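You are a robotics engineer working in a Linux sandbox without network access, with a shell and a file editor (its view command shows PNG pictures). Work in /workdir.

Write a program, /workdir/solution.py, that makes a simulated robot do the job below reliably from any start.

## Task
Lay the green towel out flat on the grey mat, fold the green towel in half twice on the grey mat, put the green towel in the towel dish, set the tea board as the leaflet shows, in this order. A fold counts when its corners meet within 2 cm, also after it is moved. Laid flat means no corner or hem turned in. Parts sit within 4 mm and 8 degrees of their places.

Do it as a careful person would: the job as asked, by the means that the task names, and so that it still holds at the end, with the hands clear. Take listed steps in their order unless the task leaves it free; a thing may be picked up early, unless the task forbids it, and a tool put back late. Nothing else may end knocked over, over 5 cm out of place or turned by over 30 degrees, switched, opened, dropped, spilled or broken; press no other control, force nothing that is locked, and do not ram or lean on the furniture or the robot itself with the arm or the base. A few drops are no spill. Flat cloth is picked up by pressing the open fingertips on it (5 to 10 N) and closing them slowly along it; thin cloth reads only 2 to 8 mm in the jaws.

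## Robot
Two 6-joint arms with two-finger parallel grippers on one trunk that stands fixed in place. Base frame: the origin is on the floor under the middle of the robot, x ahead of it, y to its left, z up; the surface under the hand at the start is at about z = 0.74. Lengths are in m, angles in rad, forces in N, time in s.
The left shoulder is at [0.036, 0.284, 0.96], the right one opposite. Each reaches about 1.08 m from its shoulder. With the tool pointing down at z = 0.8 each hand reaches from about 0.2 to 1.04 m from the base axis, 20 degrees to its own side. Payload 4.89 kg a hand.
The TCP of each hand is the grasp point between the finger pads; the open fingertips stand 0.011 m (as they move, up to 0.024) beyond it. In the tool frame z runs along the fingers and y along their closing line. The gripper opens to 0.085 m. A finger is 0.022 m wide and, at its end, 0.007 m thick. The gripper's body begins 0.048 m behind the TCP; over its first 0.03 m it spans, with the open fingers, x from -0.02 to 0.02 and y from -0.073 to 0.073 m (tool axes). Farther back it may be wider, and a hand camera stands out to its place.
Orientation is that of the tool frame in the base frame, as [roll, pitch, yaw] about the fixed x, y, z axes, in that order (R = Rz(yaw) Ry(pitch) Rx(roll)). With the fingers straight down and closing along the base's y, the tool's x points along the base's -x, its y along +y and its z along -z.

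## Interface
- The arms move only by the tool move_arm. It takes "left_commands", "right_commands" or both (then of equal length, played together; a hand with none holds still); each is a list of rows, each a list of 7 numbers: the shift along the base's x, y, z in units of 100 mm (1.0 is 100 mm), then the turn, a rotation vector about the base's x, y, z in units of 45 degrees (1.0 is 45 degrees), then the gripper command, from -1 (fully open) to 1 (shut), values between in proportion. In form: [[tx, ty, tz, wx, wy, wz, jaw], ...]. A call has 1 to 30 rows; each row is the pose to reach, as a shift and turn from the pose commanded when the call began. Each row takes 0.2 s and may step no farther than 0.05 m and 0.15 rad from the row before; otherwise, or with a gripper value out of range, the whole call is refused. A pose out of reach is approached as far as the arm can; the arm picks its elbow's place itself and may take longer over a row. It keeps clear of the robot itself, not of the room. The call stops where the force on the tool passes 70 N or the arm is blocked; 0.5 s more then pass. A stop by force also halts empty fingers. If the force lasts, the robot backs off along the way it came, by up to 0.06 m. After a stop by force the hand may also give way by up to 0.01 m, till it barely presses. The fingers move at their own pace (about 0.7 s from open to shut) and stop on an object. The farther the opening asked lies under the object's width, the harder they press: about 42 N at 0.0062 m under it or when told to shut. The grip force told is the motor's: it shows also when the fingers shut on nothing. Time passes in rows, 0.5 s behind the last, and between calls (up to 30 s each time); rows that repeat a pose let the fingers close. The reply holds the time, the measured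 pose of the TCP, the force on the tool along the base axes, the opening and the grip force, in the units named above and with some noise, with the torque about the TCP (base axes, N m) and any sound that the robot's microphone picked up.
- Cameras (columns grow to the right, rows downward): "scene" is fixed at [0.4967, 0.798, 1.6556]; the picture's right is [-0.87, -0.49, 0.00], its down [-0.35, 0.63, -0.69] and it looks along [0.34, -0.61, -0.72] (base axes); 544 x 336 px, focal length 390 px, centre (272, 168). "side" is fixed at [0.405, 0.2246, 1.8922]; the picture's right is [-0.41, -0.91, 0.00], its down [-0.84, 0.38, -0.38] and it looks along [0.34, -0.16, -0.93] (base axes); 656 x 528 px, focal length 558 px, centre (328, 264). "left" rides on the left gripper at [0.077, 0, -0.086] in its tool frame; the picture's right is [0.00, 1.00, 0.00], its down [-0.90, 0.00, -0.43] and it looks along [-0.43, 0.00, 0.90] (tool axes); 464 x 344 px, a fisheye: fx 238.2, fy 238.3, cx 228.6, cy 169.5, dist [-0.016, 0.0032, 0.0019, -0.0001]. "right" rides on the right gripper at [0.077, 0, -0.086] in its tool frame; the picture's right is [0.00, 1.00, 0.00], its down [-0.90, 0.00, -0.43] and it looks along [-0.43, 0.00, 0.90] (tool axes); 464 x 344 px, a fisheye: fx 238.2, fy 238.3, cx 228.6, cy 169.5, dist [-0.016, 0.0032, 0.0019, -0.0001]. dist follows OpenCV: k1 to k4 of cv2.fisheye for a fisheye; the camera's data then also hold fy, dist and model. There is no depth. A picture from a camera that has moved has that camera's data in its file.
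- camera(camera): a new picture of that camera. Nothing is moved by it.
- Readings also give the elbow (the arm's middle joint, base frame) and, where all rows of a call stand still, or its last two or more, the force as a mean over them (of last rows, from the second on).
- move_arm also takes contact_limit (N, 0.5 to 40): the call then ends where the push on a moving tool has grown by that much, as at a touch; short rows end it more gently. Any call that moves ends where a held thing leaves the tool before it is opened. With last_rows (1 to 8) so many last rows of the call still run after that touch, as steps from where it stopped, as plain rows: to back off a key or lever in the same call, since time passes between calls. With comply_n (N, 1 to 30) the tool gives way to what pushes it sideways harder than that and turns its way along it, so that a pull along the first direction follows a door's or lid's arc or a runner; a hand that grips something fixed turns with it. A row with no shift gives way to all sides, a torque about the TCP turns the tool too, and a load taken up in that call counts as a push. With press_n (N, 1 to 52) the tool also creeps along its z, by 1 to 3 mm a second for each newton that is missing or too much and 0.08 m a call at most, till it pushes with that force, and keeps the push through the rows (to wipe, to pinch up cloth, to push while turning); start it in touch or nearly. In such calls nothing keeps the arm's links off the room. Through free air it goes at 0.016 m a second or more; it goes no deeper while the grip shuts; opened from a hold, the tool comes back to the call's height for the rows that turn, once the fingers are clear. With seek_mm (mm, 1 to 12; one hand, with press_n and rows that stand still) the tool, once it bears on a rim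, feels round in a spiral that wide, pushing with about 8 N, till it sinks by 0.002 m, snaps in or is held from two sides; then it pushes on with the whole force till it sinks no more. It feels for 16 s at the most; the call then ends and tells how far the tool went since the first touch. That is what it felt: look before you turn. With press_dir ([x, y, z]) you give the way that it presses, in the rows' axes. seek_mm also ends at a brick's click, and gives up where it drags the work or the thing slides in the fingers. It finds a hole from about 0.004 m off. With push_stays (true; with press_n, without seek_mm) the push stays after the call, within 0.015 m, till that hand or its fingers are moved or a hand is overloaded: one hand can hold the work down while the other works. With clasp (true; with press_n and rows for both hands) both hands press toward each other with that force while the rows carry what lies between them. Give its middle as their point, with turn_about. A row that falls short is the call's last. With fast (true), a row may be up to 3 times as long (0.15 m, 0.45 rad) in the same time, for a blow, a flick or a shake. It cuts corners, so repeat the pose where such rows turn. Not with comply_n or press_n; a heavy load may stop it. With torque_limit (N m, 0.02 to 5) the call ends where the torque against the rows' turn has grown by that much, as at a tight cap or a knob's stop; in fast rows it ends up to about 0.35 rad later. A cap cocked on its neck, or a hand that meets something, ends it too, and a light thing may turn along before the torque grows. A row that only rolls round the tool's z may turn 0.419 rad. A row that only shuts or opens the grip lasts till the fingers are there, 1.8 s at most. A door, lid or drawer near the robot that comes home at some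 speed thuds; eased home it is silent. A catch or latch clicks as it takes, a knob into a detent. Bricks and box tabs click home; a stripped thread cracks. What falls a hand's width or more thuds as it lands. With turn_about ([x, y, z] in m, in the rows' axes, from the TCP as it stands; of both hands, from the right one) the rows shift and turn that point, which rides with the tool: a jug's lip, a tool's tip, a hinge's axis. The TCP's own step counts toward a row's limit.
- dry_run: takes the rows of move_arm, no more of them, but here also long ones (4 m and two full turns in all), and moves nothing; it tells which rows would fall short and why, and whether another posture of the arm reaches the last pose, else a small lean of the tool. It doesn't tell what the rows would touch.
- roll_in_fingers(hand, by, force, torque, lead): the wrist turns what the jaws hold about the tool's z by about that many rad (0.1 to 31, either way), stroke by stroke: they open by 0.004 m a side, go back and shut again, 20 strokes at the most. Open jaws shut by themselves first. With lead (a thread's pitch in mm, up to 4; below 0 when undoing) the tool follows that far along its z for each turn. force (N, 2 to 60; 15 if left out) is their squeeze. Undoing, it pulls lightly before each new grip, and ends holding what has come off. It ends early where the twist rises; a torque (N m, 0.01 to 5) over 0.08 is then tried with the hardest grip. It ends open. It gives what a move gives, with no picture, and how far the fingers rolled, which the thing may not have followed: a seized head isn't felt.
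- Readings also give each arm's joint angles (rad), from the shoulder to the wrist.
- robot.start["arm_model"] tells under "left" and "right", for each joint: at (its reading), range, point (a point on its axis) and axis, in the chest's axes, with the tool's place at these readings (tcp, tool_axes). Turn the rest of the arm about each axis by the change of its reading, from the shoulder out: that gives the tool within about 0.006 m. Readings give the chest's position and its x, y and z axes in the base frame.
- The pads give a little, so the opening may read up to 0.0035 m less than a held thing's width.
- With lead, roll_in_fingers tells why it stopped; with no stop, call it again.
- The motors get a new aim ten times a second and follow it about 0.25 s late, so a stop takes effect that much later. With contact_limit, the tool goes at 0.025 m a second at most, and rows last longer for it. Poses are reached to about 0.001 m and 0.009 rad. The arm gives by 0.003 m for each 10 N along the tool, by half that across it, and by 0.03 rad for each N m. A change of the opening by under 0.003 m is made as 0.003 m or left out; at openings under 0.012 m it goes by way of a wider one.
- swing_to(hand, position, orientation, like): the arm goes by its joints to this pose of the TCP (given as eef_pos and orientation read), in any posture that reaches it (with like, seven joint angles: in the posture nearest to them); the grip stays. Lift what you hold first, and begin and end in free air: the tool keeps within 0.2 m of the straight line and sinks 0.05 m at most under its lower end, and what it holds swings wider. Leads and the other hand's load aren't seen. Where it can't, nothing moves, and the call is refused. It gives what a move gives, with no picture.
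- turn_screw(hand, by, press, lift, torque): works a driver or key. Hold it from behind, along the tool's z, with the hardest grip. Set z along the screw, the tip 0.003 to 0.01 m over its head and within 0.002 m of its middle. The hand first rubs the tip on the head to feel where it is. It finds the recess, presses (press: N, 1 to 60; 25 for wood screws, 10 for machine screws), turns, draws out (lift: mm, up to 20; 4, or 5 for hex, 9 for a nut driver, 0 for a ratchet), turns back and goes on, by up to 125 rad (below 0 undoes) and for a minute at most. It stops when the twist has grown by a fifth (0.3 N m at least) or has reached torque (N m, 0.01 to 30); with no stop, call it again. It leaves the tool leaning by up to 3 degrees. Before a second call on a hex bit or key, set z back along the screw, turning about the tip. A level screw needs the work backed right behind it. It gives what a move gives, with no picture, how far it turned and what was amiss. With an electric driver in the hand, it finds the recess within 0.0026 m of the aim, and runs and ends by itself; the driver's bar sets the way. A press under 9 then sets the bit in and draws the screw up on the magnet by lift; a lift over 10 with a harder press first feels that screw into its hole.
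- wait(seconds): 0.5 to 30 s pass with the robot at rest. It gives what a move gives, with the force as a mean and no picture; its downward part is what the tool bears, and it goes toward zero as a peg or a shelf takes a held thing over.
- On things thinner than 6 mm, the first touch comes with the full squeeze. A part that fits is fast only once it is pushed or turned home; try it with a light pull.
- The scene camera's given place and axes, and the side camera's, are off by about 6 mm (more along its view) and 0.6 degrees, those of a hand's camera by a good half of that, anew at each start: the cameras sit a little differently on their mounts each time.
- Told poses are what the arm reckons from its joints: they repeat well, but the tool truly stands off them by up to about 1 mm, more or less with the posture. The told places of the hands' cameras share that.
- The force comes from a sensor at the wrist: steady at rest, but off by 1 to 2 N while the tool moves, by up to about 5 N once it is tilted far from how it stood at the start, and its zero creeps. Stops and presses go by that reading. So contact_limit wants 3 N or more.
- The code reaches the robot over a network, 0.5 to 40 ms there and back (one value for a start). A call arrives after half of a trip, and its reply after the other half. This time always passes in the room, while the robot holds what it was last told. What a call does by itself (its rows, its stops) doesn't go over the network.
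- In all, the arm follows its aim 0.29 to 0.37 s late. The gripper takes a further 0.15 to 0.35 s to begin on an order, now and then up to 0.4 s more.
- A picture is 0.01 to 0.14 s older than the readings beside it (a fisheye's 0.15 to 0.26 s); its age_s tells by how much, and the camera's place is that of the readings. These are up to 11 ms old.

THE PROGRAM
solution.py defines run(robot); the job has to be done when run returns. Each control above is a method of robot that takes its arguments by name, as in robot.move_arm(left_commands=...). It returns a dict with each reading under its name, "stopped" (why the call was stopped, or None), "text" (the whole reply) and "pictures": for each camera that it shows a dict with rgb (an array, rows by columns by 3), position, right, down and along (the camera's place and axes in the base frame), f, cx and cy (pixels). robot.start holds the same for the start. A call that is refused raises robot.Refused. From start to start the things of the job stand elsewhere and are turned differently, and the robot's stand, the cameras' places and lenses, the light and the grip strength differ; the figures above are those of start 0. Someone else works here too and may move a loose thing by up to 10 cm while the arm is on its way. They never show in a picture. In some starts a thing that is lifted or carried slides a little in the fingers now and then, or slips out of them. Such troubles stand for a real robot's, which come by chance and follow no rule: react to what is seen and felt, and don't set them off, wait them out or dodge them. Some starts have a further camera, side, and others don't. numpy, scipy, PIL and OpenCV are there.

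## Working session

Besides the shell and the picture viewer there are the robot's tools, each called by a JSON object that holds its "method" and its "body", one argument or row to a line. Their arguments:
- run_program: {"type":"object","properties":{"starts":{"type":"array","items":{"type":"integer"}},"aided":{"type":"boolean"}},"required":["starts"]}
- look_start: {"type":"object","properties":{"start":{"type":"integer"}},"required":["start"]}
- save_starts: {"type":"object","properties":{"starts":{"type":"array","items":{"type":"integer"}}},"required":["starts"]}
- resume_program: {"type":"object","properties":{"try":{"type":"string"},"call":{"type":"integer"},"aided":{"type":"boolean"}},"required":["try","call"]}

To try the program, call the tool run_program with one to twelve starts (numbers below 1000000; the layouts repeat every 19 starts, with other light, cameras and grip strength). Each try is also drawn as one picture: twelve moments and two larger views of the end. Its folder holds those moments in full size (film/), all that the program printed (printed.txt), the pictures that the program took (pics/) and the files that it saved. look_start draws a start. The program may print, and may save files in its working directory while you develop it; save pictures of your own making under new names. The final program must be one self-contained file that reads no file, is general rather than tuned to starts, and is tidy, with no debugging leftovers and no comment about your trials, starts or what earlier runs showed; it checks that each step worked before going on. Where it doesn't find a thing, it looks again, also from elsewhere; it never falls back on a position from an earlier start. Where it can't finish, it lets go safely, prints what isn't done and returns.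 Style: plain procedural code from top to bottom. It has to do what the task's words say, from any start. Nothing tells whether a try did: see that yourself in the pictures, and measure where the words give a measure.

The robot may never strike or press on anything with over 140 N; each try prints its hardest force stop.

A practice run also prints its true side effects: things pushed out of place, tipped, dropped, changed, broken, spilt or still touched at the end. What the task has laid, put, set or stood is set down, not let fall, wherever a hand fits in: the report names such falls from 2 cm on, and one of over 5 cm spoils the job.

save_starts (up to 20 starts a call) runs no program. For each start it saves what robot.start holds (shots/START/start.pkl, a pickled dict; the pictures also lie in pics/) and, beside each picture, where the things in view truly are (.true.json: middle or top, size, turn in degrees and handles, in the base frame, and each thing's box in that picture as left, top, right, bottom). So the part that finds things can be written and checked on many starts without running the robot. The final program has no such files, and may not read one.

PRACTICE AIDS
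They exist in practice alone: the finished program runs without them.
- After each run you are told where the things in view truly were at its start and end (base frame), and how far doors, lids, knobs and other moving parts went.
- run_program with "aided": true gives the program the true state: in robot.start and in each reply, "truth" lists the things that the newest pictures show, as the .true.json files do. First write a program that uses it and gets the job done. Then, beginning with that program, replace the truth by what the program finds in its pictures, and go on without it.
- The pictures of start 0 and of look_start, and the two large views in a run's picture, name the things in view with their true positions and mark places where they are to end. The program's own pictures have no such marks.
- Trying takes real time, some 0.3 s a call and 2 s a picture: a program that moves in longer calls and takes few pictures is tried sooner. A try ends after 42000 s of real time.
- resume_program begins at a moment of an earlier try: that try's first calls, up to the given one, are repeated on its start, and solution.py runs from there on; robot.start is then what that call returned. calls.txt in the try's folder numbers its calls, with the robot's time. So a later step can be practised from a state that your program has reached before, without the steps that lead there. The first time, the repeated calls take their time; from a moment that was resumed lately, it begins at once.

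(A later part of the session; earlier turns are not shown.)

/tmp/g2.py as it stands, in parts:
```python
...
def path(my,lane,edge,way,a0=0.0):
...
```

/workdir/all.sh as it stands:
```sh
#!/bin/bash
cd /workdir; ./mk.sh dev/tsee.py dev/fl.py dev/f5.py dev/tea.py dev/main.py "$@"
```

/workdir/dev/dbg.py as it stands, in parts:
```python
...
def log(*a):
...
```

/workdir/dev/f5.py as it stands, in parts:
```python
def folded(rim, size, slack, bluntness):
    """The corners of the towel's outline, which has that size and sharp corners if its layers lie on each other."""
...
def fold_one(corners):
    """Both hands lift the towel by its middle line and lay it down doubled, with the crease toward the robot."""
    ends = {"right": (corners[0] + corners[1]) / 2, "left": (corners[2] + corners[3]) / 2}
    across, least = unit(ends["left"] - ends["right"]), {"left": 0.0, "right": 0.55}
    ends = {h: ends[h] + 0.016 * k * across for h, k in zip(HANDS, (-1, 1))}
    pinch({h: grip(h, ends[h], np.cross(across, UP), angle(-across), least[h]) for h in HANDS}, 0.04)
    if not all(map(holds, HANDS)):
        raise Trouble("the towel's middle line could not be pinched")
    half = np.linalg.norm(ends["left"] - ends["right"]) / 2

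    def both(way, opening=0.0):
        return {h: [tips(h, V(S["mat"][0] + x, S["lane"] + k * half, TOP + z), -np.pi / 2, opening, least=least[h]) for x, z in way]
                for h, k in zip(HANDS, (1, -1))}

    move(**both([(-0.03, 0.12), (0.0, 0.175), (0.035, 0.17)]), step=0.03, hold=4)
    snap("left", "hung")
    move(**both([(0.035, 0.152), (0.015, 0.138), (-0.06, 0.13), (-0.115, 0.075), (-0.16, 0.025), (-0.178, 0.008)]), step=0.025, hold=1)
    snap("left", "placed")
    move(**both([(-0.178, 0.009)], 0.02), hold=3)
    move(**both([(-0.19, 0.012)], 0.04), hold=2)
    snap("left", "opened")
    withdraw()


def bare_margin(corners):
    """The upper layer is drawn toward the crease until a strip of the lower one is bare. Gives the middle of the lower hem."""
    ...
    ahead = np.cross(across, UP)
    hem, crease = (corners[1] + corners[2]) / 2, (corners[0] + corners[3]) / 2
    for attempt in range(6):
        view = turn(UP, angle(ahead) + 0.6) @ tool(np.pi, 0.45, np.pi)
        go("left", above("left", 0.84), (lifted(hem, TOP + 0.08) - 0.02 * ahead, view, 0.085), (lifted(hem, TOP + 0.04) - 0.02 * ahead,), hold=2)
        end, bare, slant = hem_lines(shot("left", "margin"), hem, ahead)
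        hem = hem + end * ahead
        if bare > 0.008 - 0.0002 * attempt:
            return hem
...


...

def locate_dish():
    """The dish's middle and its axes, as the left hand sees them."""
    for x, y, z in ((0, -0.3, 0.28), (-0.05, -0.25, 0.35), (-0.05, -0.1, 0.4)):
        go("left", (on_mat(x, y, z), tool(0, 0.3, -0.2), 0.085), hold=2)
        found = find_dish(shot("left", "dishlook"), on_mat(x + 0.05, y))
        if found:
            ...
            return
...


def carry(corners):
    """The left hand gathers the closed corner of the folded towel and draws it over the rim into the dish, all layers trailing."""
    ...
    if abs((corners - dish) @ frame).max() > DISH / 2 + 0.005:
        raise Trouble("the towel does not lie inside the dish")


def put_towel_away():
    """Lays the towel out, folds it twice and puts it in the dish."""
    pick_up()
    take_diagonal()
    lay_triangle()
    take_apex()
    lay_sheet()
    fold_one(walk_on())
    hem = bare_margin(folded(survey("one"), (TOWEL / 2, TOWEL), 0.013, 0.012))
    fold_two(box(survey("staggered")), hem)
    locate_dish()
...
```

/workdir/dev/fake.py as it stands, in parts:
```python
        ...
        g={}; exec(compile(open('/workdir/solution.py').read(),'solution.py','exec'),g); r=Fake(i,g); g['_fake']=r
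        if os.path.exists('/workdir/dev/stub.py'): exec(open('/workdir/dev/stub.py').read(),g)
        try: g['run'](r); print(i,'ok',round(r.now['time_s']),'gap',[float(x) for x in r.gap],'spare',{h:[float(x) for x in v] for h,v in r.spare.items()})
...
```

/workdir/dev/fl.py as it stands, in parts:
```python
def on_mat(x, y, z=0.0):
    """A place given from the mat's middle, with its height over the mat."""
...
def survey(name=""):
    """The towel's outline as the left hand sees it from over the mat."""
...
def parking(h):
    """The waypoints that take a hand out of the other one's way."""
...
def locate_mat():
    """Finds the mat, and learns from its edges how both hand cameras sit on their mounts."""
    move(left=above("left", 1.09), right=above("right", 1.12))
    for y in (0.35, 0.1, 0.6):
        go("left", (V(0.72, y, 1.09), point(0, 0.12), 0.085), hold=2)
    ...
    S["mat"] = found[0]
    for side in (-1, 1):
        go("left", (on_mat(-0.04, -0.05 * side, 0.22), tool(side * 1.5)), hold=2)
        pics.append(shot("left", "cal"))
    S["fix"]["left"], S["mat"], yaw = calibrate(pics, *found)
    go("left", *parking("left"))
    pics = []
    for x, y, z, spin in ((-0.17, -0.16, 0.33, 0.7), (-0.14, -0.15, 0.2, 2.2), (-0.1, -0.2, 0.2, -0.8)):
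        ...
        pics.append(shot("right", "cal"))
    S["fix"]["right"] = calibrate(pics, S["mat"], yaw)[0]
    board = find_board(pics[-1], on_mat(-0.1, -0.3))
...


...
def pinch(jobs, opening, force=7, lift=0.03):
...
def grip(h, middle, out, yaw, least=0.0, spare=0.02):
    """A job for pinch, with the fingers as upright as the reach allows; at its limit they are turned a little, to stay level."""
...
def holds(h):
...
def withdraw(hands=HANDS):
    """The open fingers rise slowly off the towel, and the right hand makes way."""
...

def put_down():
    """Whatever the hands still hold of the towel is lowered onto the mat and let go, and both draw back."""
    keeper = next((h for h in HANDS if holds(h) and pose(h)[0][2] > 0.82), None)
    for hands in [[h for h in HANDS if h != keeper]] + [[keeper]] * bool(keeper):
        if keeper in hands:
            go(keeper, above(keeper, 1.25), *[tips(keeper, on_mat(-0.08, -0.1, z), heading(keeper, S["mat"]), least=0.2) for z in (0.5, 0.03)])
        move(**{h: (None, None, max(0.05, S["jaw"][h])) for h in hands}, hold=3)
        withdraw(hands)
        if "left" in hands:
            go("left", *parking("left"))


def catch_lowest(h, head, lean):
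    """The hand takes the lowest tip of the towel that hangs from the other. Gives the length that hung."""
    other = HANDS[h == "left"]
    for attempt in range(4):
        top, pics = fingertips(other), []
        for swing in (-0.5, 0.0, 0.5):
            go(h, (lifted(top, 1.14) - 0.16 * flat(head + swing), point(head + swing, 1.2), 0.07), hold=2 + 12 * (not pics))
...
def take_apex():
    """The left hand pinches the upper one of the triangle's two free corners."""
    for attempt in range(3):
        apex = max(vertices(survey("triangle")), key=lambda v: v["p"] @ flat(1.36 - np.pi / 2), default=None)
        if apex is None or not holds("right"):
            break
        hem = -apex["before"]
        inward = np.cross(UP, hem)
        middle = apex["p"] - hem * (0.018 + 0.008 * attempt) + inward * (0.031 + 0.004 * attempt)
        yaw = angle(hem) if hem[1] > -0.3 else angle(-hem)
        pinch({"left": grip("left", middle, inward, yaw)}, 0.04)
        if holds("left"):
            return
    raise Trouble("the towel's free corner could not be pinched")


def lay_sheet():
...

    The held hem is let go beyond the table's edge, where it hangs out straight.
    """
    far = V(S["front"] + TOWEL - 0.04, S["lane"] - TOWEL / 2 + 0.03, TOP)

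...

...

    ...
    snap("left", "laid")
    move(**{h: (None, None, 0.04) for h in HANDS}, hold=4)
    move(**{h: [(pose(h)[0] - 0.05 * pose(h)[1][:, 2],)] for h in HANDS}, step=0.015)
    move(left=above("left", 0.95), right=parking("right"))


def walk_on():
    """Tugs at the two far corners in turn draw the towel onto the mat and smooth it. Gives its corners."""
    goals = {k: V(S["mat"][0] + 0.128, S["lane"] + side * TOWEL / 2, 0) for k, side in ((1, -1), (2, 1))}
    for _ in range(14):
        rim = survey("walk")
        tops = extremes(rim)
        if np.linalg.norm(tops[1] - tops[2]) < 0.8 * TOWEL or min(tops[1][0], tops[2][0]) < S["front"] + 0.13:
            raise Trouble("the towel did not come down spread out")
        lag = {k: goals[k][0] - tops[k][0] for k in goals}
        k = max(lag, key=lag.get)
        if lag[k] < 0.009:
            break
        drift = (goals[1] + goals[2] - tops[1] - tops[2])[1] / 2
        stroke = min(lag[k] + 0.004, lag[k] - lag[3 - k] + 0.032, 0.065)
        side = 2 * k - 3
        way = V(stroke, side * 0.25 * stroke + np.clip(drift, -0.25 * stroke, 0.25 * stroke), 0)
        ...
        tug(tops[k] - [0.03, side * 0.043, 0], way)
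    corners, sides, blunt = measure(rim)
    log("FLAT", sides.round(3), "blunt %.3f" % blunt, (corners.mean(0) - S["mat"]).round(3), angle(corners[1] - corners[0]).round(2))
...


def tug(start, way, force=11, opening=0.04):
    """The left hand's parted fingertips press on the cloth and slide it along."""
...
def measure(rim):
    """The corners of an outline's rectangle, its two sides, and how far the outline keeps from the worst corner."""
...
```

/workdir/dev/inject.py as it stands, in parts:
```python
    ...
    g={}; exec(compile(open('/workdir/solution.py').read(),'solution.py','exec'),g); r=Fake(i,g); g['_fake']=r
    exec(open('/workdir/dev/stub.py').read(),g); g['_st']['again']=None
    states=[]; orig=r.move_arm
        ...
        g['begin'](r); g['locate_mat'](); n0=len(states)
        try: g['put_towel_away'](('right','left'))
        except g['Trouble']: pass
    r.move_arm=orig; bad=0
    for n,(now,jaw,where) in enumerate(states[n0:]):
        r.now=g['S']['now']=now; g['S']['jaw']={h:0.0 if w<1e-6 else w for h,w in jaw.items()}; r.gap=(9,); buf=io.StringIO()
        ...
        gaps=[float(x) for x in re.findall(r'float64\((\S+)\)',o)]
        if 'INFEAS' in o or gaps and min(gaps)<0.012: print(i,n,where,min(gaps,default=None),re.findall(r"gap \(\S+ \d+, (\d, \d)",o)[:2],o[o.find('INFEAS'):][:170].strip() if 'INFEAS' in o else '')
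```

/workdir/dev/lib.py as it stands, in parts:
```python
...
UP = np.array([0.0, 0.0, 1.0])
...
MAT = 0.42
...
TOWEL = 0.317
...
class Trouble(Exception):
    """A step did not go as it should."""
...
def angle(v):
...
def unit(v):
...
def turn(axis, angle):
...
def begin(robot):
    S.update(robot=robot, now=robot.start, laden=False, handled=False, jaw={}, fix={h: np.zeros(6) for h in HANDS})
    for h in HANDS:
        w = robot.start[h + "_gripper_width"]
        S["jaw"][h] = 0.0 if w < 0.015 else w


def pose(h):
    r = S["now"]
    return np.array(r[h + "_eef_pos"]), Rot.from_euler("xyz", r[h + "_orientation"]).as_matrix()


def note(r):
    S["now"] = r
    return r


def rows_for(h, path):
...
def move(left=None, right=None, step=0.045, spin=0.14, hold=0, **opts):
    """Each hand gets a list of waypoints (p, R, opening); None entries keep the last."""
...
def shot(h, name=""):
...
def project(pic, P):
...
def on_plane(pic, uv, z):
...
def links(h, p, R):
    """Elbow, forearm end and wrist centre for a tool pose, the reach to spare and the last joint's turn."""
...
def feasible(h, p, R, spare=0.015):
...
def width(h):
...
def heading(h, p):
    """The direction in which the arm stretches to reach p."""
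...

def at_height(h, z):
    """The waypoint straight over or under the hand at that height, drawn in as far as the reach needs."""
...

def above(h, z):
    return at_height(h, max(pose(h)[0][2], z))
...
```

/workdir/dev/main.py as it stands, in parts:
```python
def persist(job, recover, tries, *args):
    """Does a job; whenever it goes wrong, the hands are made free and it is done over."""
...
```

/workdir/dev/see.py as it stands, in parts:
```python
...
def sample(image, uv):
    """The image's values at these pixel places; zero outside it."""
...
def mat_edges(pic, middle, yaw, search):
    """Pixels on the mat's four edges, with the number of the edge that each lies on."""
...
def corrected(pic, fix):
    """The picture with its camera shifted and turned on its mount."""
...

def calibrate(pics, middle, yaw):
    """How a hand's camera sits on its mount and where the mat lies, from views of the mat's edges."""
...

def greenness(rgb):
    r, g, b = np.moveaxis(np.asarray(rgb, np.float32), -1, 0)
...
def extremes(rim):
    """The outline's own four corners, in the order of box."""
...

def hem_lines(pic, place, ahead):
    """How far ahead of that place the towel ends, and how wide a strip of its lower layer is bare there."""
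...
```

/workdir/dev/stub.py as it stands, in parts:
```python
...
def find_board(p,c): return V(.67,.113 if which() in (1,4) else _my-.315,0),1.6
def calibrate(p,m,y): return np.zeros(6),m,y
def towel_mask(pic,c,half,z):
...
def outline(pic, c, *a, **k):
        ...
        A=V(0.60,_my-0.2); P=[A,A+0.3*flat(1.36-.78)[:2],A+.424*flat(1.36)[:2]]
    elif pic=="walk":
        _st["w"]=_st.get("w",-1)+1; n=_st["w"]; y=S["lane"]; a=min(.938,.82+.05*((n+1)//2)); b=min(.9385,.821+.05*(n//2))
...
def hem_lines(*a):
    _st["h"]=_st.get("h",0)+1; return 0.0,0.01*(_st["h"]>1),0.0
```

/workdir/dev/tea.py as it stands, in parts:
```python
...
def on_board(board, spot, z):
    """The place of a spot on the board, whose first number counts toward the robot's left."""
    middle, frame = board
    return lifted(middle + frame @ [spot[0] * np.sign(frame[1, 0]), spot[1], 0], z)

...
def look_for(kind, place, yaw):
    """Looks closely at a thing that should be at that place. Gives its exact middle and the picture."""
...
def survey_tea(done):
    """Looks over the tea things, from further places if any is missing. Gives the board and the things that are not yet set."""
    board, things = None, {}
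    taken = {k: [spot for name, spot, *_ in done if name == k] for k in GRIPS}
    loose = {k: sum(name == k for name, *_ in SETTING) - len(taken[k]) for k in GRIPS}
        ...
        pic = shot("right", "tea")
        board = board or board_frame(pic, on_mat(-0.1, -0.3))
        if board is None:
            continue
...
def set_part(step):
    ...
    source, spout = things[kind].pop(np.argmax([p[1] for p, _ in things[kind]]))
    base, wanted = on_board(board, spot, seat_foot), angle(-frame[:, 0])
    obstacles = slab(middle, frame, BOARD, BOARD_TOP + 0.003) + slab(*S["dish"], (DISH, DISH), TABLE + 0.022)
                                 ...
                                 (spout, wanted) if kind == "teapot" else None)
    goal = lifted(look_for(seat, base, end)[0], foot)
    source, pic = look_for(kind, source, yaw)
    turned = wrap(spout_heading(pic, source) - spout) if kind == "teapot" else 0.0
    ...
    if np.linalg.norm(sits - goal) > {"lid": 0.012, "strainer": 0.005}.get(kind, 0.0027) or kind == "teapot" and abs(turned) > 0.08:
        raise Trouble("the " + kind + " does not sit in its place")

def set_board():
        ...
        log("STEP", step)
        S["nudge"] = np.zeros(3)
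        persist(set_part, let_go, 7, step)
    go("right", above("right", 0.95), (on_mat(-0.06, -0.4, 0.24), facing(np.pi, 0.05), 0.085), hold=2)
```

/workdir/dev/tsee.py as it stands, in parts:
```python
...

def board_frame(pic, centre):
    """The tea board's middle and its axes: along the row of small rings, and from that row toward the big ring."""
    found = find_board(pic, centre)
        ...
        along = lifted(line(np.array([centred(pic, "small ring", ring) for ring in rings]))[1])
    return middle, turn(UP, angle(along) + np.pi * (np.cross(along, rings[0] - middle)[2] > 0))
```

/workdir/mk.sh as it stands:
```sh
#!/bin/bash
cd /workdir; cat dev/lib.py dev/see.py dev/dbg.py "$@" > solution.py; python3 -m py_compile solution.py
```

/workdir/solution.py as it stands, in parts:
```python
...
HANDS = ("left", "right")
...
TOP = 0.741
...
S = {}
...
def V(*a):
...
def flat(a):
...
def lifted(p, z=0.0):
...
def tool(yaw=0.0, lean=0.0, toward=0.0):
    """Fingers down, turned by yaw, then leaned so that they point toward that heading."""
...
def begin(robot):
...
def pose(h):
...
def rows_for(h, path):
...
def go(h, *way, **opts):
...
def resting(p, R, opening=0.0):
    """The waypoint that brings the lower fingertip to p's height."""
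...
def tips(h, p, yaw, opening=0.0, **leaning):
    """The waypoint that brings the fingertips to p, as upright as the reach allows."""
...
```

```bash
cd /workdir && cat > /tmp/g3.py <<'EOF'
__name__='x'
exec(open('/tmp/g2.py').read())
np.seterr(all='ignore')
for name,new in dict(c=((0.2, 0.075, 0.0), (0.9, 0.125, 0.12), (1, 0.175, 0.35), (1, 0.175, 0.7), (1, 0.175, 1)),d=((0.15, 0.07, 0.0), (0.8, 0.12, 0.15), (1, 0.17, 0.4), (1, 0.175, 0.7), (1, 0.175, 1))).items():
    print(name)
    for a0 in (-.05,.05):
      for my,lane,edge in ((.37,.34,.175),(.37,.38,.231),(.42,.39,.225),(.47,.435,.245),(.47,.435,.23)): path(my,lane,edge,new,a0)
EOF
python3 /tmp/g3.py | cut -c1-100
```

```text
c
0.37 35(2,4) l0.28 52(2,4) l0.00 54(8,5) l0.00 54(8,5) l0.00 54(8,5) lnan 54(8,5) lnan 54(8,5) lnan
0.37 53(0,3) l0.60 48(0,3) l0.16 56(8,5) l0.10 55(8,5) l0.08 59(8,5) l0.18 54(8,5) lnan 54(8,5) lnan
0.42 57(0,3) l0.65 48(0,3) l0.14 55(8,5) l0.06 55(8,5) l0.04 56(8,5) l0.16 54(8,5) lnan 54(8,5) lnan
0.47 69(0,4) l0.80 43(0,3) l0.24 62(8,5) l0.14 59(8,5) l0.12 64(8,5) l0.24 54(8,5) lnan 54(8,5) lnan
0.47 69(0,4) l0.79 44(0,3) l0.18 56(8,5) l0.10 55(8,5) l0.08 59(8,5) l0.18 54(8,5) lnan 54(8,5) lnan
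0.37 53(2,4) l0.22 54(8,5) l0.00 54(8,5) l0.00 54(8,5) l0.00 54(8,5) lnan 54(8,5) lnan 54(8,5) lnan
0.37 54(0,3) l0.46 60(0,3) l0.14 56(8,5) l0.08 55(8,5) l0.08 59(8,5) l0.18 54(8,5) lnan 54(8,5) lnan
0.42 54(0,3) l0.50 59(8,5) l0.12 55(8,5) l0.06 55(8,5) l0.06 56(8,5) l0.16 54(8,5) lnan 54(8,5) lnan
0.47 62(0,4) l0.72 51(0,3) l0.20 62(8,5) l0.14 59(8,5) l0.12 64(8,5) l0.24 54(8,5) lnan 54(8,5) lnan
0.47 61(0,4) l0.71 53(0,3) l0.16 56(8,5) l0.08 55(8,5) l0.08 59(8,5) l0.18 54(8,5) lnan 54(8,5) lnan
d
0.37 36(2,4) l0.30 54(8,5) l0.00 54(8,5) l0.00 54(8,5) l0.00 54(8,5) lnan 54(8,5) lnan 54(8,5) lnan
0.37 58(0,3) l0.63 51(0,3) l0.18 56(8,5) l0.08 55(8,5) l0.08 59(8,5) l0.18 54(8,5) lnan 54(8,5) lnan
0.42 61(0,4) l0.66 51(0,3) l0.16 55(8,5) l0.04 55(8,5) l0.04 56(8,5) l0.16 54(8,5) lnan 54(8,5) lnan
0.47 72(0,4) l0.84 47(0,4) l0.26 59(8,5) l0.12 59(8,5) l0.12 64(8,5) l0.24 54(8,5) lnan 54(8,5) lnan
0.47 72(0,4) l0.82 47(0,3) l0.22 55(8,5) l0.06 55(8,5) l0.08 59(8,5) l0.18 54(8,5) lnan 54(8,5) lnan
0.37 54(2,4) l0.24 54(8,5) l0.00 54(8,5) l0.00 54(8,5) l0.00 54(8,5) lnan 54(8,5) lnan 54(8,5) lnan
0.37 56(0,4) l0.48 62(8,5) l0.14 55(8,5) l0.06 55(8,5) l0.08 59(8,5) l0.18 54(8,5) lnan 54(8,5) lnan
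0.42 57(0,4) l0.54 62(0,3) l0.14 55(8,5) l0.04 55(8,5) l0.06 56(8,5) l0.16 54(8,5) lnan 54(8,5) lnan
0.47 65(0,4) l0.76 53(0,4) l0.24 59(8,5) l0.12 59(8,5) l0.12 64(8,5) l0.24 54(8,5) lnan 54(8,5) lnan
0.47 64(0,4) l0.74 54(0,4) l0.18 55(8,5) l0.06 55(8,5) l0.08 59(8,5) l0.18 54(8,5) lnan 54(8,5) lnan
```

```bash
cd /workdir && cp solution.py dev/old/sol075.py && cat > dev/e30.py <<'EOF'

def run(robot):
    begin(robot); S["mat"]=V(.81,.47,0); half=.073
    def both(way):
        return {"left": [resting(lifted(p, TOP + z) + half * flat(yaw), tool(yaw, -0.5, yaw), 0.0) for p, z, yaw in way],
                "right": [tips("right", lifted(p, TOP + z) - half * flat(yaw), yaw, 0.0) for p, z, yaw in way]}
    V_={'old':((0.1, 0.075, 0), (0.5, 0.125, 0.1), (0.9, 0.175, 0.3), (1, 0.175, 0.5), (1, 0.175, 0.75), (1, 0.175, 1)),
        'c':((0.2, 0.075, 0.0), (0.9, 0.125, 0.12), (1, 0.175, 0.35), (1, 0.175, 0.7), (1, 0.175, 1)),
        'd':((0.15, 0.07, 0.0), (0.8, 0.12, 0.15), (1, 0.17, 0.4), (1, 0.175, 0.7), (1, 0.175, 1)),
        'a':((0.2, 0.07, 0.05), (0.7, 0.115, 0.25), (1, 0.155, 0.5), (1, 0.175, 0.75), (1, 0.175, 1))}
    go("right",*parking("right"))
    told=False
    for lane,edge,a0 in ((.435,.275,.05),(.435,.275,0),(.435,.275,-.05),(.39,.225,-.05),(.34,.175,-.05)):
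        middle=V(.70,lane,0); w=both([(middle,.03,a0)])
        go("left",(w["left"][0][0]+[0.02,0,.1],w["left"][0][1]),w["left"][0]); go("right",(w["right"][0][0]+[-.03,-.1,.04],w["right"][0][1]),w["right"][0])
        for name,way in V_.items():
          for e in (edge,min(edge,.245)) if edge>.25 else (edge,):
            goal=V(.68,e+.012+half,0); P=[(0,.03,0)]+list(way); P=[V(*a)+(V(*b)-a)*t for a,b in zip(P,P[1:]) for t in (.25,.5,.75,1)]
            w=both([(middle+(goal-middle)*s,z,a0*(1-t)+np.pi/2*t) for s,z,t in P])
            r=robot.dry_run(**{h+"_commands":rows_for(h,w[h]) for h in HANDS})
            if not told: print(list(r.keys())); 
            print(lane,a0,name,e,r["text"][:150 if told else 400].replace("\n"," ")); told=True
        go("right",(pose("right")[0]+[-.03,-.1,.04],),*parking("right"))
EOF
./mk.sh dev/fl.py dev/e30.py
```

```text
(no output)
```

{"method": "run_program", "body": {
  "starts": [7],
  "aided": true
}}

```text
start 7: the program crashed; ended at 10 s after 12 calls; force stops 0; side effects: none; picture: runs/076_start7/film.png
truly, at the start (base frame, m): green towel middle [0.939, -0.115, 0.761], its own corners [[0.97, -0.043, 0.741], [1.022, -0.169, 0.741], [0.902, -0.136, 0.789], [0.889, -0.007, 0.741]], 31% lying open; grey mat top [0.81, 0.47, 0.741], turned -90.0 degrees; towel dish top [0.885, 0.127, 0.744], turned -90.0 degrees; tea board middle [0.656, 0.155, 0.75], turned -98.0 degrees; clay teapot middle [0.738, -0.051, 0.766], turned -70.0 degrees; tea strainer middle [0.709, -0.165, 0.759], turned -95.0 degrees; teapot lid middle [0.771, -0.174, 0.756], turned -93.0 degrees; tasting cup middle [0.645, 0.01, 0.757], turned -102.0 degrees; tasting cup middle [0.617, -0.105, 0.757], turned 25.0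 degrees; tasting cup middle [0.64, -0.188, 0.757], turned 108.0 degrees; leaflet middle [0.57, -0.347, 0.873], turned 0.0 degrees; brown sugar jar middle [0.605, -0.505, 0.807], turned 0.0 degrees; towel dish middle [0.885, 0.127, 0.75], turned -90.0 degrees; syrup stand middle [0.77, -0.55, 0.764], turned 0.0 degrees
truly, at the end (base frame, m): green towel middle [0.939, -0.115, 0.761], its own corners [[0.97, -0.043, 0.741], [1.022, -0.169, 0.741], [0.902, -0.136, 0.789], [0.889, -0.007, 0.741]], 31% lying open; grey mat top [0.81, 0.47, 0.741], turned -90.0 degrees; towel dish top [0.885, 0.127, 0.744], turned -90.0 degrees; tea board middle [0.656, 0.155, 0.75], turned -98.0 degrees; clay teapot middle [0.738, -0.051, 0.766], turned -70.0 degrees; tea strainer middle [0.709, -0.165, 0.759], turned -95.0 degrees; teapot lid middle [0.771, -0.174, 0.756], turned -93.0 degrees; tasting cup middle [0.645, 0.01, 0.757], turned -102.0 degrees; tasting cup middle [0.617, -0.105, 0.757], turned 25.0 degrees; tasting cup middle [0.64, -0.188, 0.757], turned 108.0 degrees; towel dish middle [0.885, 0.127, 0.75], turned -90.0 degrees; red staff t-shirt middle [0.787, 0.793, 0.786], its own corners (two of the hem, then the upper outer ends) [[0.829, 0.892, 0.742], [0.811, 0.86, 0.741], [0.747, 0.89, 0.77], [0.761, 0.89, 0.744]], the middle of its top edge [0.765, 0.735, 0.818], 12% lying open
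['stopped', 'text', 'every row is in reach', 'truth', 'pictures']
0.435 0.05 old 0.275 every row is in reach
0.435 0.05 old 0.245 every row is in reach
0.435 0.05 c 0.275 every row is in reach
0.435 0.05 c 0.245 every row is in reach
0.435 0.05 d 0.275 every row is in reach
0.435 0.05 d 0.245 every row is in reach
0.435 0.05 a 0.275 every row is in reach
0.435 0.05 a 0.245 every row is in reach
Traceback (most recent call last):
  File "solution.py", line 944, in run
    go("right",(pose("right")[0]+[-.03,-.1,.04],),*parking("right"))
    ~~^^^^^^^^^^^^^^^^^^^^^^^^^^^^^^^^^^^^^^^^^^^^^^^^^^^^^^^^^^^^^^
  File "solution.py", line 144, in go
    return move(**{h: list(way)}, **opts)
  File "solution.py", line 139, in move
    raise Trouble(why or "an arm fell short")
<run_path>.Trouble: an arm fell short
```

```bash
cd /workdir && sed -i 's/        go("right",(pose("right")\[0\]+\[-.03,-.1,.04\],),\*parking("right"))/        go("right",(pose("right")[0]+[-.03,-.1,.03],)); go("right",parking("right")[1])/; s/((.435,.275,.05),/(/; s/(.34,.175,-.05)):/(.34,.175,-.05),(.44,.275,-.08)):/' dev/e30.py && sed -i 's/r\["text"\]\[:150 if told else 400\].replace("\\n"," "))/re.sub(r"every row is in reach","ok",r["text"])[:110].replace("\\n"," "))/' dev/e30.py && ./mk.sh dev/fl.py dev/e30.py
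```

```text
(no output)
```

{"method": "run_program", "body": {
  "starts": [7],
  "aided": true
}}

```text
start 7: the program crashed; ended at 25 s after 27 calls; force stops 0; side effects: none; picture: runs/077_start7/film.png
truly, at the start (base frame, m): green towel middle [0.939, -0.115, 0.761], its own corners [[0.97, -0.043, 0.741], [1.022, -0.169, 0.741], [0.902, -0.136, 0.789], [0.889, -0.007, 0.741]], 31% lying open; grey mat top [0.81, 0.47, 0.741], turned -90.0 degrees; towel dish top [0.885, 0.127, 0.744], turned -90.0 degrees; tea board middle [0.656, 0.155, 0.75], turned -98.0 degrees; clay teapot middle [0.738, -0.051, 0.766], turned -70.0 degrees; tea strainer middle [0.709, -0.165, 0.759], turned -95.0 degrees; teapot lid middle [0.771, -0.174, 0.756], turned -93.0 degrees; tasting cup middle [0.645, 0.01, 0.757], turned -102.0 degrees; tasting cup middle [0.617, -0.105, 0.757], turned 25.0 degrees; tasting cup middle [0.64, -0.188, 0.757], turned 108.0 degrees; leaflet middle [0.57, -0.347, 0.873], turned 0.0 degrees; brown sugar jar middle [0.605, -0.505, 0.807], turned 0.0 degrees; towel dish middle [0.885, 0.127, 0.75], turned -90.0 degrees; syrup stand middle [0.77, -0.55, 0.764], turned 0.0 degrees
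truly, at the end (base frame, m): green towel middle [0.939, -0.115, 0.761], its own corners [[0.97, -0.043, 0.741], [1.022, -0.169, 0.741], [0.902, -0.136, 0.789], [0.889, -0.007, 0.741]], 31% lying open; grey mat top [0.81, 0.47, 0.741], turned -90.0 degrees; towel dish top [0.885, 0.127, 0.744], turned -90.0 degrees; tea board middle [0.656, 0.155, 0.75], turned -98.0 degrees; clay teapot middle [0.738, -0.051, 0.766], turned -70.0 degrees; tea strainer middle [0.709, -0.165, 0.759], turned -95.0 degrees; teapot lid middle [0.771, -0.174, 0.756], turned -93.0 degrees; tasting cup middle [0.645, 0.01, 0.757], turned -102.0 degrees; tasting cup middle [0.617, -0.105, 0.757], turned 25.0 degrees; tasting cup middle [0.64, -0.188, 0.757], turned 108.0 degrees; towel dish middle [0.885, 0.127, 0.75], turned -90.0 degrees; red staff t-shirt middle [0.787, 0.793, 0.786], its own corners (two of the hem, then the upper outer ends) [[0.829, 0.892, 0.742], [0.811, 0.86, 0.741], [0.747, 0.89, 0.77], [0.761, 0.89, 0.744]], the middle of its top edge [0.765, 0.735, 0.818], 12% lying open
['stopped', 'text', 'every row is in reach', 'truth', 'pictures']
0.435 0 old 0.275 ok
0.435 0 old 0.245 ok
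0.435 0 c 0.275 ok
0.435 0 c 0.245 ok
0.435 0 d 0.275 ok
0.435 0 d 0.245 ok
0.435 0 a 0.275 ok
0.435 0 a 0.245 ok
0.435 -0.05 old 0.275 right hand would fall short: row 9 (row 9: the arm would meet the other arm; short by 0.007 m and 0.07 rad; an
0.435 -0.05 old 0.245 ok
0.435 -0.05 c 0.275 ok
0.435 -0.05 c 0.245 ok
0.435 -0.05 d 0.275 ok
0.435 -0.05 d 0.245 ok
0.435 -0.05 a 0.275 ok
0.435 -0.05 a 0.245 ok
Traceback (most recent call last):
  File "solution.py", line 936, in run
    go("left",(w["left"][0][0]+[0.02,0,.1],w["left"][0][1]),w["left"][0]); go("right",(w["right"][0][0]+[-.03,-.1,.04],w["right"][0][1]),w["right"][0])
                                                                           ~~^^^^^^^^^^^^^^^^^^^^^^^^^^^^^^^^^^^^^^^^^^^^^^^^^^^^^^^^^^^^^^^^^^^^^^^^^^
  File "solution.py", line 144, in go
    return move(**{h: list(way)}, **opts)
  File "solution.py", line 139, in move
    raise Trouble(why or "an arm fell short")
<run_path>.Trouble: an arm fell short
```

```bash
cd /workdir && for f in lib see tsee fl f5 tea main; do cp dev/$f.py dev/old/${f}_075.py; done && python3 - <<'EOF'
def sub(f, *pairs):
    s=open('/workdir/dev/'+f).read()
    for a,b in pairs:
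        assert s.count(a)==1,(f,a[:60],s.count(a))
        s=s.replace(a,b)
    open('/workdir/dev/'+f,'w').write(s)
def between(f,a,b,new):
    s=open('/workdir/dev/'+f).read(); i=s.index(a); j=s.index(b,i) if b else len(s)
    open('/workdir/dev/'+f,'w').write(s[:i]+new+s[j:])

between('see.py','def calibrate(','def greenness','''def calibrate(pics, middle, yaw, doubt):
    """How a hand's camera sits on its mount and where the mat lies, from views of the mat's edges and a guess with that doubt."""
    x = guess = np.r_[np.zeros(6), middle[:2], yaw, MAT / 2]
    leeway = np.r_[[0.003] * 3, [0.006] * 3, doubt, doubt, 2 * doubt, 0.001]
    for search in (0.022, 0.012):
        edges = [mat_edges(corrected(pic, x), x[6:8], x[8], search) for pic in pics]
        if sum(map(len, edges)) < 100:
            raise Trouble("too little of the mat's edge was seen")

        def errors(x):
            out = [(x - guess) / leeway]
            for pic, e in zip(pics, edges):
                points = on_plane(corrected(pic, x), e[:, :2], TOP)
                normal = np.stack([np.cos(x[8] + e[:, 2] * np.pi / 2), np.sin(x[8] + e[:, 2] * np.pi / 2)], 1)
                far = np.linalg.norm(points - pic["position"], axis=1)
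                out.append(np.arcsinh((((points[:, :2] - x[6:8]) * normal).sum(1) - x[9]) / (0.001 * far)) / 6)
            return np.concatenate(out)

        x = optimize.least_squares(errors, x, x_scale=0.003).x
    log("calibrated", (x[:6] * 1000).round(1), x[6:].round(4), [len(e) for e in edges], np.median(abs(errors(x))).round(2))
    return x[:6], V(x[6], x[7], 0), x[8]


''')
between('see.py','def hem_lines(',None,'''def trace(strength):
    """The smooth path through an image, one column to each row, that gathers the most strength, and its mean strength."""
    bend = 0.6 * np.subtract.outer(*[np.arange(strength.shape[1])] * 2) ** 2
    total, back = strength[0], []
    for row in strength[1:]:
        back.append((total - bend).argmax(1))
        total = row + (total - bend).max(1)
    path = [total.argmax()]
    for came in back[::-1]:
        path.append(came[path[-1]])
    return path[::-1], total.max() / len(strength)


def hem_lines(pic, place, ahead):
    """How far ahead of that place the towel ends, and how far within that the hem of its upper layer runs."""
    along, steps = np.linspace(-0.04, 0.04, 81), np.arange(-0.03, 0.012, 0.0003)

    def strip(offset, slope):
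        points = lifted(place, TOP + 0.001) + along[:, None, None] * np.cross(UP, ahead) + (offset + steps + slope * along[:, None])[..., None] * ahead
        return sample(pic["rgb"], project(pic, points)) + 1

    end = 0.006
    for _ in range(2):
        drops = {slope: -ndimage.gaussian_filter1d(greenness(strip(end, slope)).mean(0), 3, order=1) for slope in np.arange(-0.12, 0.125, 0.01)}
        slope = max(drops, key=lambda slope: drops[slope].max())
        end += steps[drops[slope].argmax()]
    light, inner = ndimage.gaussian_filter(np.log(strip(end, slope).sum(-1)), (1.5, 2.2)), abs(steps + 0.015) < 0.011
    rise = np.roll(light, 5, 1) - light
    rise = (rise - ndimage.median_filter(rise, (1, 21)))[:, inner]
    path, contrast = trace(np.minimum(rise / (np.median(abs(rise)) + 0.001), 8))
    bare = np.percentile(-steps[inner][path], 40) - 0.0008
    log("   hem end %.4f slope %.2f bare %.4f contrast %.1f" % (end, slope, bare, contrast))
    return end, bare * (contrast > 3.5)
''')
sub('fl.py',
('''    for side in (-1, 1):
        go("left", (on_mat(-0.04, -0.05 * side, 0.22), tool(side * 1.5)), hold=2)
        pics.append(shot("left", "cal"))
    S["fix"]["left"], S["mat"], yaw = calibrate(pics, *found)
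''','''    for x, y, spin in ((-0.04, 0.05, -1.5), (-0.12, 0.1, 0.0), (-0.12, -0.1, 0.0), (-0.04, -0.05, 1.5)):
        go("left", (on_mat(x, y, 0.22), tool(spin)), hold=3)
        pics.append(shot("left", "cal"))
    S["fix"]["left"], S["mat"], yaw = calibrate(pics, *found, 0.05)
'''),
('''    move(left=above("left", 1.09), right=above("right", 1.12))
''','''    S["fix"] = {h: np.zeros(6) for h in HANDS}
    move(left=above("left", 1.09), right=above("right", 1.12))
'''),
('calibrate(pics, S["mat"], yaw)[0]','calibrate(pics, S["mat"], yaw, 0.002)[0]'),
('''        if holds("left"):
            return
    raise Trouble("the towel's free corner''','''        if width("left") > 0.0043:
            raise Trouble("both free corners were pinched at once")
        if holds("left"):
            return
    raise Trouble("the towel's free corner'''),
('''    move(**{h: (None, None, 0.04) for h in HANDS}, hold=4)
    move(**{h: [(pose(h)[0] - 0.05 * pose(h)[1][:, 2],)] for h in HANDS}, step=0.015)
    move(left=above("left", 0.95), right=parking("right"))
''','''    for h in HANDS:
        if h == "right":
            far_corners(survey("spread"))
        go(h, (None, None, 0.04), hold=4)
        go(h, (pose(h)[0] - 0.05 * pose(h)[1][:, 2],), step=0.015)
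    go("right", (lifted(pose("right")[0], 0.84) - [0, 0.08, 0],), parking("right")[1])


def far_corners(rim):
    """The right and the left far corner of the towel, which has to lie spread out."""
    tops = extremes(rim)[1:3]
    if np.linalg.norm(tops[0] - tops[1]) < 0.8 * TOWEL or tops[:, 0].min() < S["front"] + 0.13:
        raise Trouble("the towel did not come down spread out")
    return tops
'''),
('''    The held hem is let go beyond the table's edge, where it hangs out straight.
''','''    The held hem is let go beyond the table's edge, where it hangs out straight; the right hand waits till enough is seen to lie on the mat.
'''),
)
between('fl.py','def walk_on','    corners, sides, blunt = measure(rim)','''def walk_on():
    """Tugs at the two far corners in turn draw the towel onto the mat and smooth it. Gives its corners."""
    goals = np.array([V(S["mat"][0] + 0.12, S["lane"] + side * TOWEL / 2, 0) for side in (-1, 1)])
    for _ in range(14):
        rim = survey("walk")
        tops = far_corners(rim)
        lag, drift = (goals - tops)[:, 0], (goals - tops)[:, 1].mean()
        k = lag.argmax()
        if lag[k] < 0.009:
            break
        stroke, side = min(lag[k] + 0.004, np.ptp(lag) + 0.032, 0.065), 2 * k - 1
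        way = V(stroke, side * 0.25 * stroke + np.clip(drift, -0.25 * stroke, 0.25 * stroke), 0)
        log("   walk", k, "lag %.3f %.3f" % tuple(lag), "hem %.3f" % np.linalg.norm(tops[0] - tops[1]), way.round(3))
        tug(tops[k] - [0.03, side * 0.043, 0], way)
''')
between('fl.py','def put_down','def catch_lowest','''def put_down():
    """The hands draw apart and back, and whatever one still holds of the towel is lowered onto the mat."""
    keeper = next((h for h in HANDS if holds(h) and (pose(h)[0][2] > 0.8 or pose(h)[0][0] < S["front"] + 0.03)), None)
    free = [h for h in HANDS if h != keeper]
    move(**{h: (None, None, max(0.05, S["jaw"][h])) for h in free}, hold=3)
    move(**{h: above(h, 0.8) for h in HANDS}, step=0.01)
    if np.linalg.norm((pose("left")[0] - pose("right")[0])[:2]) < 0.35:
        move(**{h: aside(h, 0.1 * side) for h, side in zip(HANDS, (1, -1))}, step=0.025)
    for h in free:
        go(h, *parking(h))
    if keeper:
        go(keeper, above(keeper, 1.25), *[tips(keeper, on_mat(-0.08, -0.1, z), heading(keeper, S["mat"]), least=0.2) for z in (0.5, 0.03)])
        go(keeper, (None, None, 0.05), hold=3)
        withdraw([keeper])
        go(keeper, *parking(keeper))


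''')
between('lib.py','def at_height','def above','''def drawn_in(h, p):
    """The waypoint at p with the tool's present axes, drawn in as far as the reach needs."""
    while links(h, p, pose(h)[1])["spare"] < 0.005:
        p = p - 0.004 * flat(heading(h, p))
    return (p,)


def at_height(h, z):
    return drawn_in(h, lifted(pose(h)[0], z))


def aside(h, shift):
    return drawn_in(h, pose(h)[0] + [0, shift, 0.02])


''')
sub('f5.py',
('''    pinch({h: grip(h, ends[h], np.cross(across, UP), angle(-across), least[h]) for h in HANDS}, 0.04)
    if not all(map(holds, HANDS)):
        raise Trouble("the towel's middle line could not be pinched")
''','''    for attempt in range(3):
        pinch({h: grip(h, ends[h], np.cross(across, UP), angle(-across), least[h], 0.012) for h in HANDS if not holds(h)}, 0.04, 7 + attempt, 0.012)
        if all(map(holds, HANDS)):
            break
    else:
        raise Trouble("the towel's middle line could not be pinched")
'''),
('[(-0.03, 0.12), (0.0, 0.175)','[(-0.038, 0.12), (0.0, 0.175)'),
('end, bare, slant = hem_lines','end, bare = hem_lines'),
('''        if bare > 0.008 - 0.0002 * attempt:''','''        if bare > 0.016:
            break
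        if bare > 0.008 - 0.0002 * attempt:'''),
('for attempt in range(6):\n        view','for attempt in range(4):\n        view'),
('((0.1, 0.075, 0), (0.5, 0.125, 0.1), (0.9, 0.175, 0.3), (1, 0.175, 0.5), (1, 0.175, 0.75), (1, 0.175, 1))','((0.15, 0.07, 0), (0.8, 0.12, 0.15), (1, 0.17, 0.4), (1, 0.175, 0.7), (1, 0.175, 1))'),
('''    locate_dish()
    carry(folded(survey("two"), TOWEL / 2, 0.017, 0.02))
''','''    locate_dish()
    corners = folded(survey("two"), TOWEL / 2, 0.017, 0.02)
    probe(corners, "cornermat")
    carry(corners)
'''),
('''        raise Trouble("the towel does not lie inside the dish")
''','''        raise Trouble("the towel does not lie inside the dish")
    probe(corners, "cornerdish")


def probe(corners, name):
    out = unit(corners[3] - corners[1])
    go("left", above("left", 0.86))
    for lean, back, z in ((0.45, 0.03, 0.05), (0.0, 0.09, 0.06)):
        R = turn(UP, angle(out)) @ tool(np.pi, lean, np.pi)
        go("left", (lifted(corners[3], TOP + 0.1) - back * out, R, 0.085), (lifted(corners[3], TOP + z) - back * out,), hold=2)
        p = shot("left", name); log("   probe", name, corners.round(4).tolist())
    go("left", above("left", 0.86))
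'''),
)
sub('tsee.py',
('''def board_frame(pic, centre):
    """The tea board's middle and its axes: along the row of small rings, and from that row toward the big ring."""''',
'''def board_frame(pic, centre, row):
    """The tea board's middle and its axes: along the row of small rings, in the sense of row, and from there toward the big ring."""'''),
('''    return middle, turn(UP, angle(along) + np.pi * (np.cross(along, rings[0] - middle)[2] > 0))''',
'''    across = np.cross(UP, along)
    return middle, np.c_[along * np.sign(along @ row), across * np.sign(across @ (middle - rings[0])), UP]'''))
sub('tea.py',
('''    """The place of a spot on the board, whose first number counts toward the robot's left."""
    middle, frame = board
    return lifted(middle + frame @ [spot[0] * np.sign(frame[1, 0]), spot[1], 0], z)''','''    return lifted(board[0] + board[1] @ [*spot, 0], z)'''),
('''    board, things = None, {}
''','''    things = {}
'''),
('''        board = board or board_frame(pic, on_mat(-0.1, -0.3))
''','''        board = S["board"] = board_frame(pic, on_mat(-0.1, -0.3), S["board"][1][:, 0] if S["board"] else flat(1.0)) or S["board"]
'''),
('angle(-frame[:, 0])','angle(frame[:, 1]) + np.pi / 2'),
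('''    goal = lifted(look_for(seat, base, end)[0], foot)
''','''    if np.linalg.norm((source - base)[:2]) > 0.05:
        S["seat"] = look_for(seat, base, end)[0]
    goal = lifted(base if S["seat"] is None else S["seat"], foot)
'''),
('''        raise Trouble("the " + kind + " does not sit in its place")''','''        S["nudge"][1] -= np.clip(0.7 * (sits - goal) @ flat(end + np.pi / 2), -0.002, 0.002)
        raise Trouble("the " + kind + " does not sit in its place")'''),
('''        S["nudge"] = np.zeros(3)
''','''        S.update(seat=None, nudge=np.zeros(3))
'''),
('''    go("left", *parking("left"))
    persist(true''','''    S["board"] = None
    go("left", *parking("left"))
    persist(true'''),
)
EOF
sed -i 's/def calibrate(p,m,y): /def calibrate(p,m,y,d): /; s/return 0.0,0.01\*(_st\["h"\]>1),0.0/return 0.0,0.01*(_st["h"]>1)/; s/    elif pic=="walk":/    elif pic in ("walk","spread"):/' dev/stub.py
cat >> dev/stub.py <<'EOF'
def set_board(): pass
EOF
python3 - <<'EOF'
s=open('/workdir/dev/inject.py').read()
s=s.replace("g['put_towel_away'](('right','left'))","g['put_towel_away']()").replace("g['_st']['again']=None","g['_st']['again']=(.85,-.2) if i!=6 else (.85,-.3)")
s=s.replace("for n,(now,jaw,where) in enumerate(states[n0:]):","for n,(now,jaw,where),held in [(n,x,k) for n,x in enumerate(states[n0:]) for k in ('','l','r','lr') if all(x[1][{'l':'left','r':'right'}[c]]<1e-6 for c in k)]:\n        g['holds']=lambda h: h[0] in held and g['S']['jaw'][h]==0")
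s=s.replace("print(i,n,where,","print(i,n,held,where,").replace("min(gaps)<0.012","min(gaps)<0.025")
open('/workdir/dev/inject.py','w').write(s)
EOF
./all.sh && (timeout 280 python3 dev/fake.py 0 1 7 6 9 2>&1 | cut -c1-220 | grep -v "^RESULT\|^FOLDED\|not where it was laid" | tail -30)
```

```text
The towel lies folded in its dish and the tea board is set.
0 ok 729 gap [0.046, 159.0, 2.0, 4.0] spare {'left': [0.005, 205.0], 'right': [0.008, 11.0]}
The towel lies folded in its dish and the tea board is set.
1 ok 731 gap [0.051, 44.0, 5.0, 3.0] spare {'left': [0.008, 183.0], 'right': [0.007, 23.0]}
The towel lies folded in its dish and the tea board is set.
7 ok 729 gap [0.05, 159.0, 0.0, 4.0] spare {'left': [0.005, 186.0], 'right': [0.001, 12.0]}
("a place is out of the left arm's reach",) ['return job(*args)', 'carry(corners)', 'probe(corners, "cornerdish")', 'go("left", (lifted(corners[3], TOP + 0.1) - back * out, R, 0', 'return move(**{h: list(way)}, **opts)']
INFEASIBLE left [ 0.87  -0.058  0.841] {'end': [0.828, 0.104, 1.083], 'wrist': [0.87, -0.058, 1.083], 'spare': -0.023, 'bend': -0.147, 'roll': -0.395, 'skew': 0.0}
put_towel_away, attempt 2: a place is out of the left arm's reach
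("a place is out of the left arm's reach",) ['return job(*args)', 'carry(corners)', 'probe(corners, "cornerdish")', 'go("left", (lifted(corners[3], TOP + 0.1) - back * out, R, 0', 'return move(**{h: list(way)}, **opts)']
INFEASIBLE left [ 0.87  -0.058  0.841] {'end': [0.828, 0.104, 1.083], 'wrist': [0.87, -0.058, 1.083], 'spare': -0.023, 'bend': -0.147, 'roll': -0.395, 'skew': 0.0}
put_towel_away, attempt 3: a place is out of the left arm's reach
("a place is out of the left arm's reach",) ['return job(*args)', 'carry(corners)', 'probe(corners, "cornerdish")', 'go("left", (lifted(corners[3], TOP + 0.1) - back * out, R, 0', 'return move(**{h: list(way)}, **opts)']
INFEASIBLE left [ 0.87  -0.058  0.841] {'end': [0.828, 0.104, 1.083], 'wrist': [0.87, -0.058, 1.083], 'spare': -0.023, 'bend': -0.147, 'roll': -0.395, 'skew': 0.0}
put_towel_away, attempt 4: a place is out of the left arm's reach
("a place is out of the left arm's reach",) ['return job(*args)', 'carry(corners)', 'probe(corners, "cornerdish")', 'go("left", (lifted(corners[3], TOP + 0.1) - back * out, R, 0', 'return move(**{h: list(way)}, **opts)']
INFEASIBLE left [ 0.87  -0.058  0.841] {'end': [0.828, 0.104, 1.083], 'wrist': [0.87, -0.058, 1.083], 'spare': -0.023, 'bend': -0.147, 'roll': -0.395, 'skew': 0.0}
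put_towel_away, attempt 5: a place is out of the left arm's reach
("a place is out of the left arm's reach",) ['return job(*args)', 'carry(corners)', 'probe(corners, "cornerdish")', 'go("left", (lifted(corners[3], TOP + 0.1) - back * out, R, 0', 'return move(**{h: list(way)}, **opts)']
INFEASIBLE left [ 0.87  -0.058  0.841] {'end': [0.828, 0.104, 1.083], 'wrist': [0.87, -0.058, 1.083], 'spare': -0.023, 'bend': -0.147, 'roll': -0.395, 'skew': 0.0}
put_towel_away, attempt 6: a place is out of the left arm's reach
('put_towel_away failed 6 times',) []
trouble t=1888.3 wall=17  | l [0.8272, -0.0152, 0.791] F[0.0, 0.0, 0.0] w=0.085 | r [0.54, -0.15, 0.961] F[0.0, 0.0, 0.0] w=0.024
Stopped: put_towel_away failed 6 times
Not done: laying out, folding and putting away the towel; setting the tea board
6 ok 1896 gap [0.03, 44.0, 5.0, 3.0] spare {'left': [0.008, 205.0], 'right': [0.017, 11.0]}
The towel lies folded in its dish and the tea board is set.
9 ok 729 gap [0.052, 159.0, 0.0, 4.0] spare {'left': [0.006, 186.0], 'right': [0.005, 23.0]}
```

```bash
cd /workdir && python3 - <<'EOF'
s=open('/workdir/dev/f5.py').read()
s=s.replace('''        go("left", (lifted(corners[3], TOP + 0.1) - back * out, R, 0.085), (lifted(corners[3], TOP + z) - back * out,), hold=2)
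''','''        if not feasible("left", lifted(corners[3], TOP + 0.1) - back * out, R, 0.005): continue
        go("left", (lifted(corners[3], TOP + 0.1) - back * out, R, 0.085), (lifted(corners[3], TOP + z) - back * out,), hold=2)
''').replace('(0.0, 0.09, 0.06)','(0.05, 0.08, 0.06)')
open('/workdir/dev/f5.py','w').write(s)
EOF
./all.sh; (timeout 560 python3 dev/inject.py 7 > /tmp/i7.txt 2>&1 &  timeout 560 python3 dev/inject.py 6 > /tmp/i6.txt 2>&1; wait); cut -c1-230 /tmp/i7.txt /tmp/i6.txt | head -50
```

```text
7 13  ['take_diagonal', 'catch_lowest'] None [] INFEASIBLE left [0.647 0.459 1.156] {'end': [0.327, 0.655, 1.231], 'wrist': [0.49, 0.62, 1.244], 'spare': 0.369, 'bend': 0.527, 'roll': -1.438, 'skew': 0.931}
7 13 r ['take_diagonal', 'catch_lowest'] None [] INFEASIBLE left [0.647 0.459 1.156] {'end': [0.327, 0.655, 1.231], 'wrist': [0.49, 0.62, 1.244], 'spare': 0.369, 'bend': 0.527, 'roll': -1.438, 'skew': 0.931}
7 31  ['take_diagonal', 'catch_lowest'] None [] INFEASIBLE left [0.648 0.458 1.16 ] {'end': [0.327, 0.655, 1.235], 'wrist': [0.49, 0.62, 1.248], 'spare': 0.367, 'bend': 0.519, 'roll': -1.435, 'skew': 0.931}
7 31 r ['take_diagonal', 'catch_lowest'] None [] INFEASIBLE left [0.648 0.458 1.16 ] {'end': [0.327, 0.655, 1.235], 'wrist': [0.49, 0.62, 1.248], 'spare': 0.367, 'bend': 0.519, 'roll': -1.435, 'skew': 0.931}
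7 35  ['take_diagonal', 'catch_lowest'] None [] INFEASIBLE left [0.648 0.458 1.16 ] {'end': [0.327, 0.655, 1.235], 'wrist': [0.49, 0.62, 1.248], 'spare': 0.367, 'bend': 0.519, 'roll': -1.435, 'skew': 0.931}
7 35 r ['take_diagonal', 'catch_lowest'] None [] INFEASIBLE left [0.648 0.458 1.16 ] {'end': [0.327, 0.655, 1.235], 'wrist': [0.49, 0.62, 1.248], 'spare': 0.367, 'bend': 0.519, 'roll': -1.435, 'skew': 0.931}
6 109 r ['fold_one'] None [] INFEASIBLE right [ 0.768 -0.007  1.252] {'end': [0.698, -0.271, 1.454], 'wrist': [0.764, -0.118, 1.467], 'spare': -0.003, 'bend': -0.511, 'roll': -1.571, 'skew': 0.443}
```

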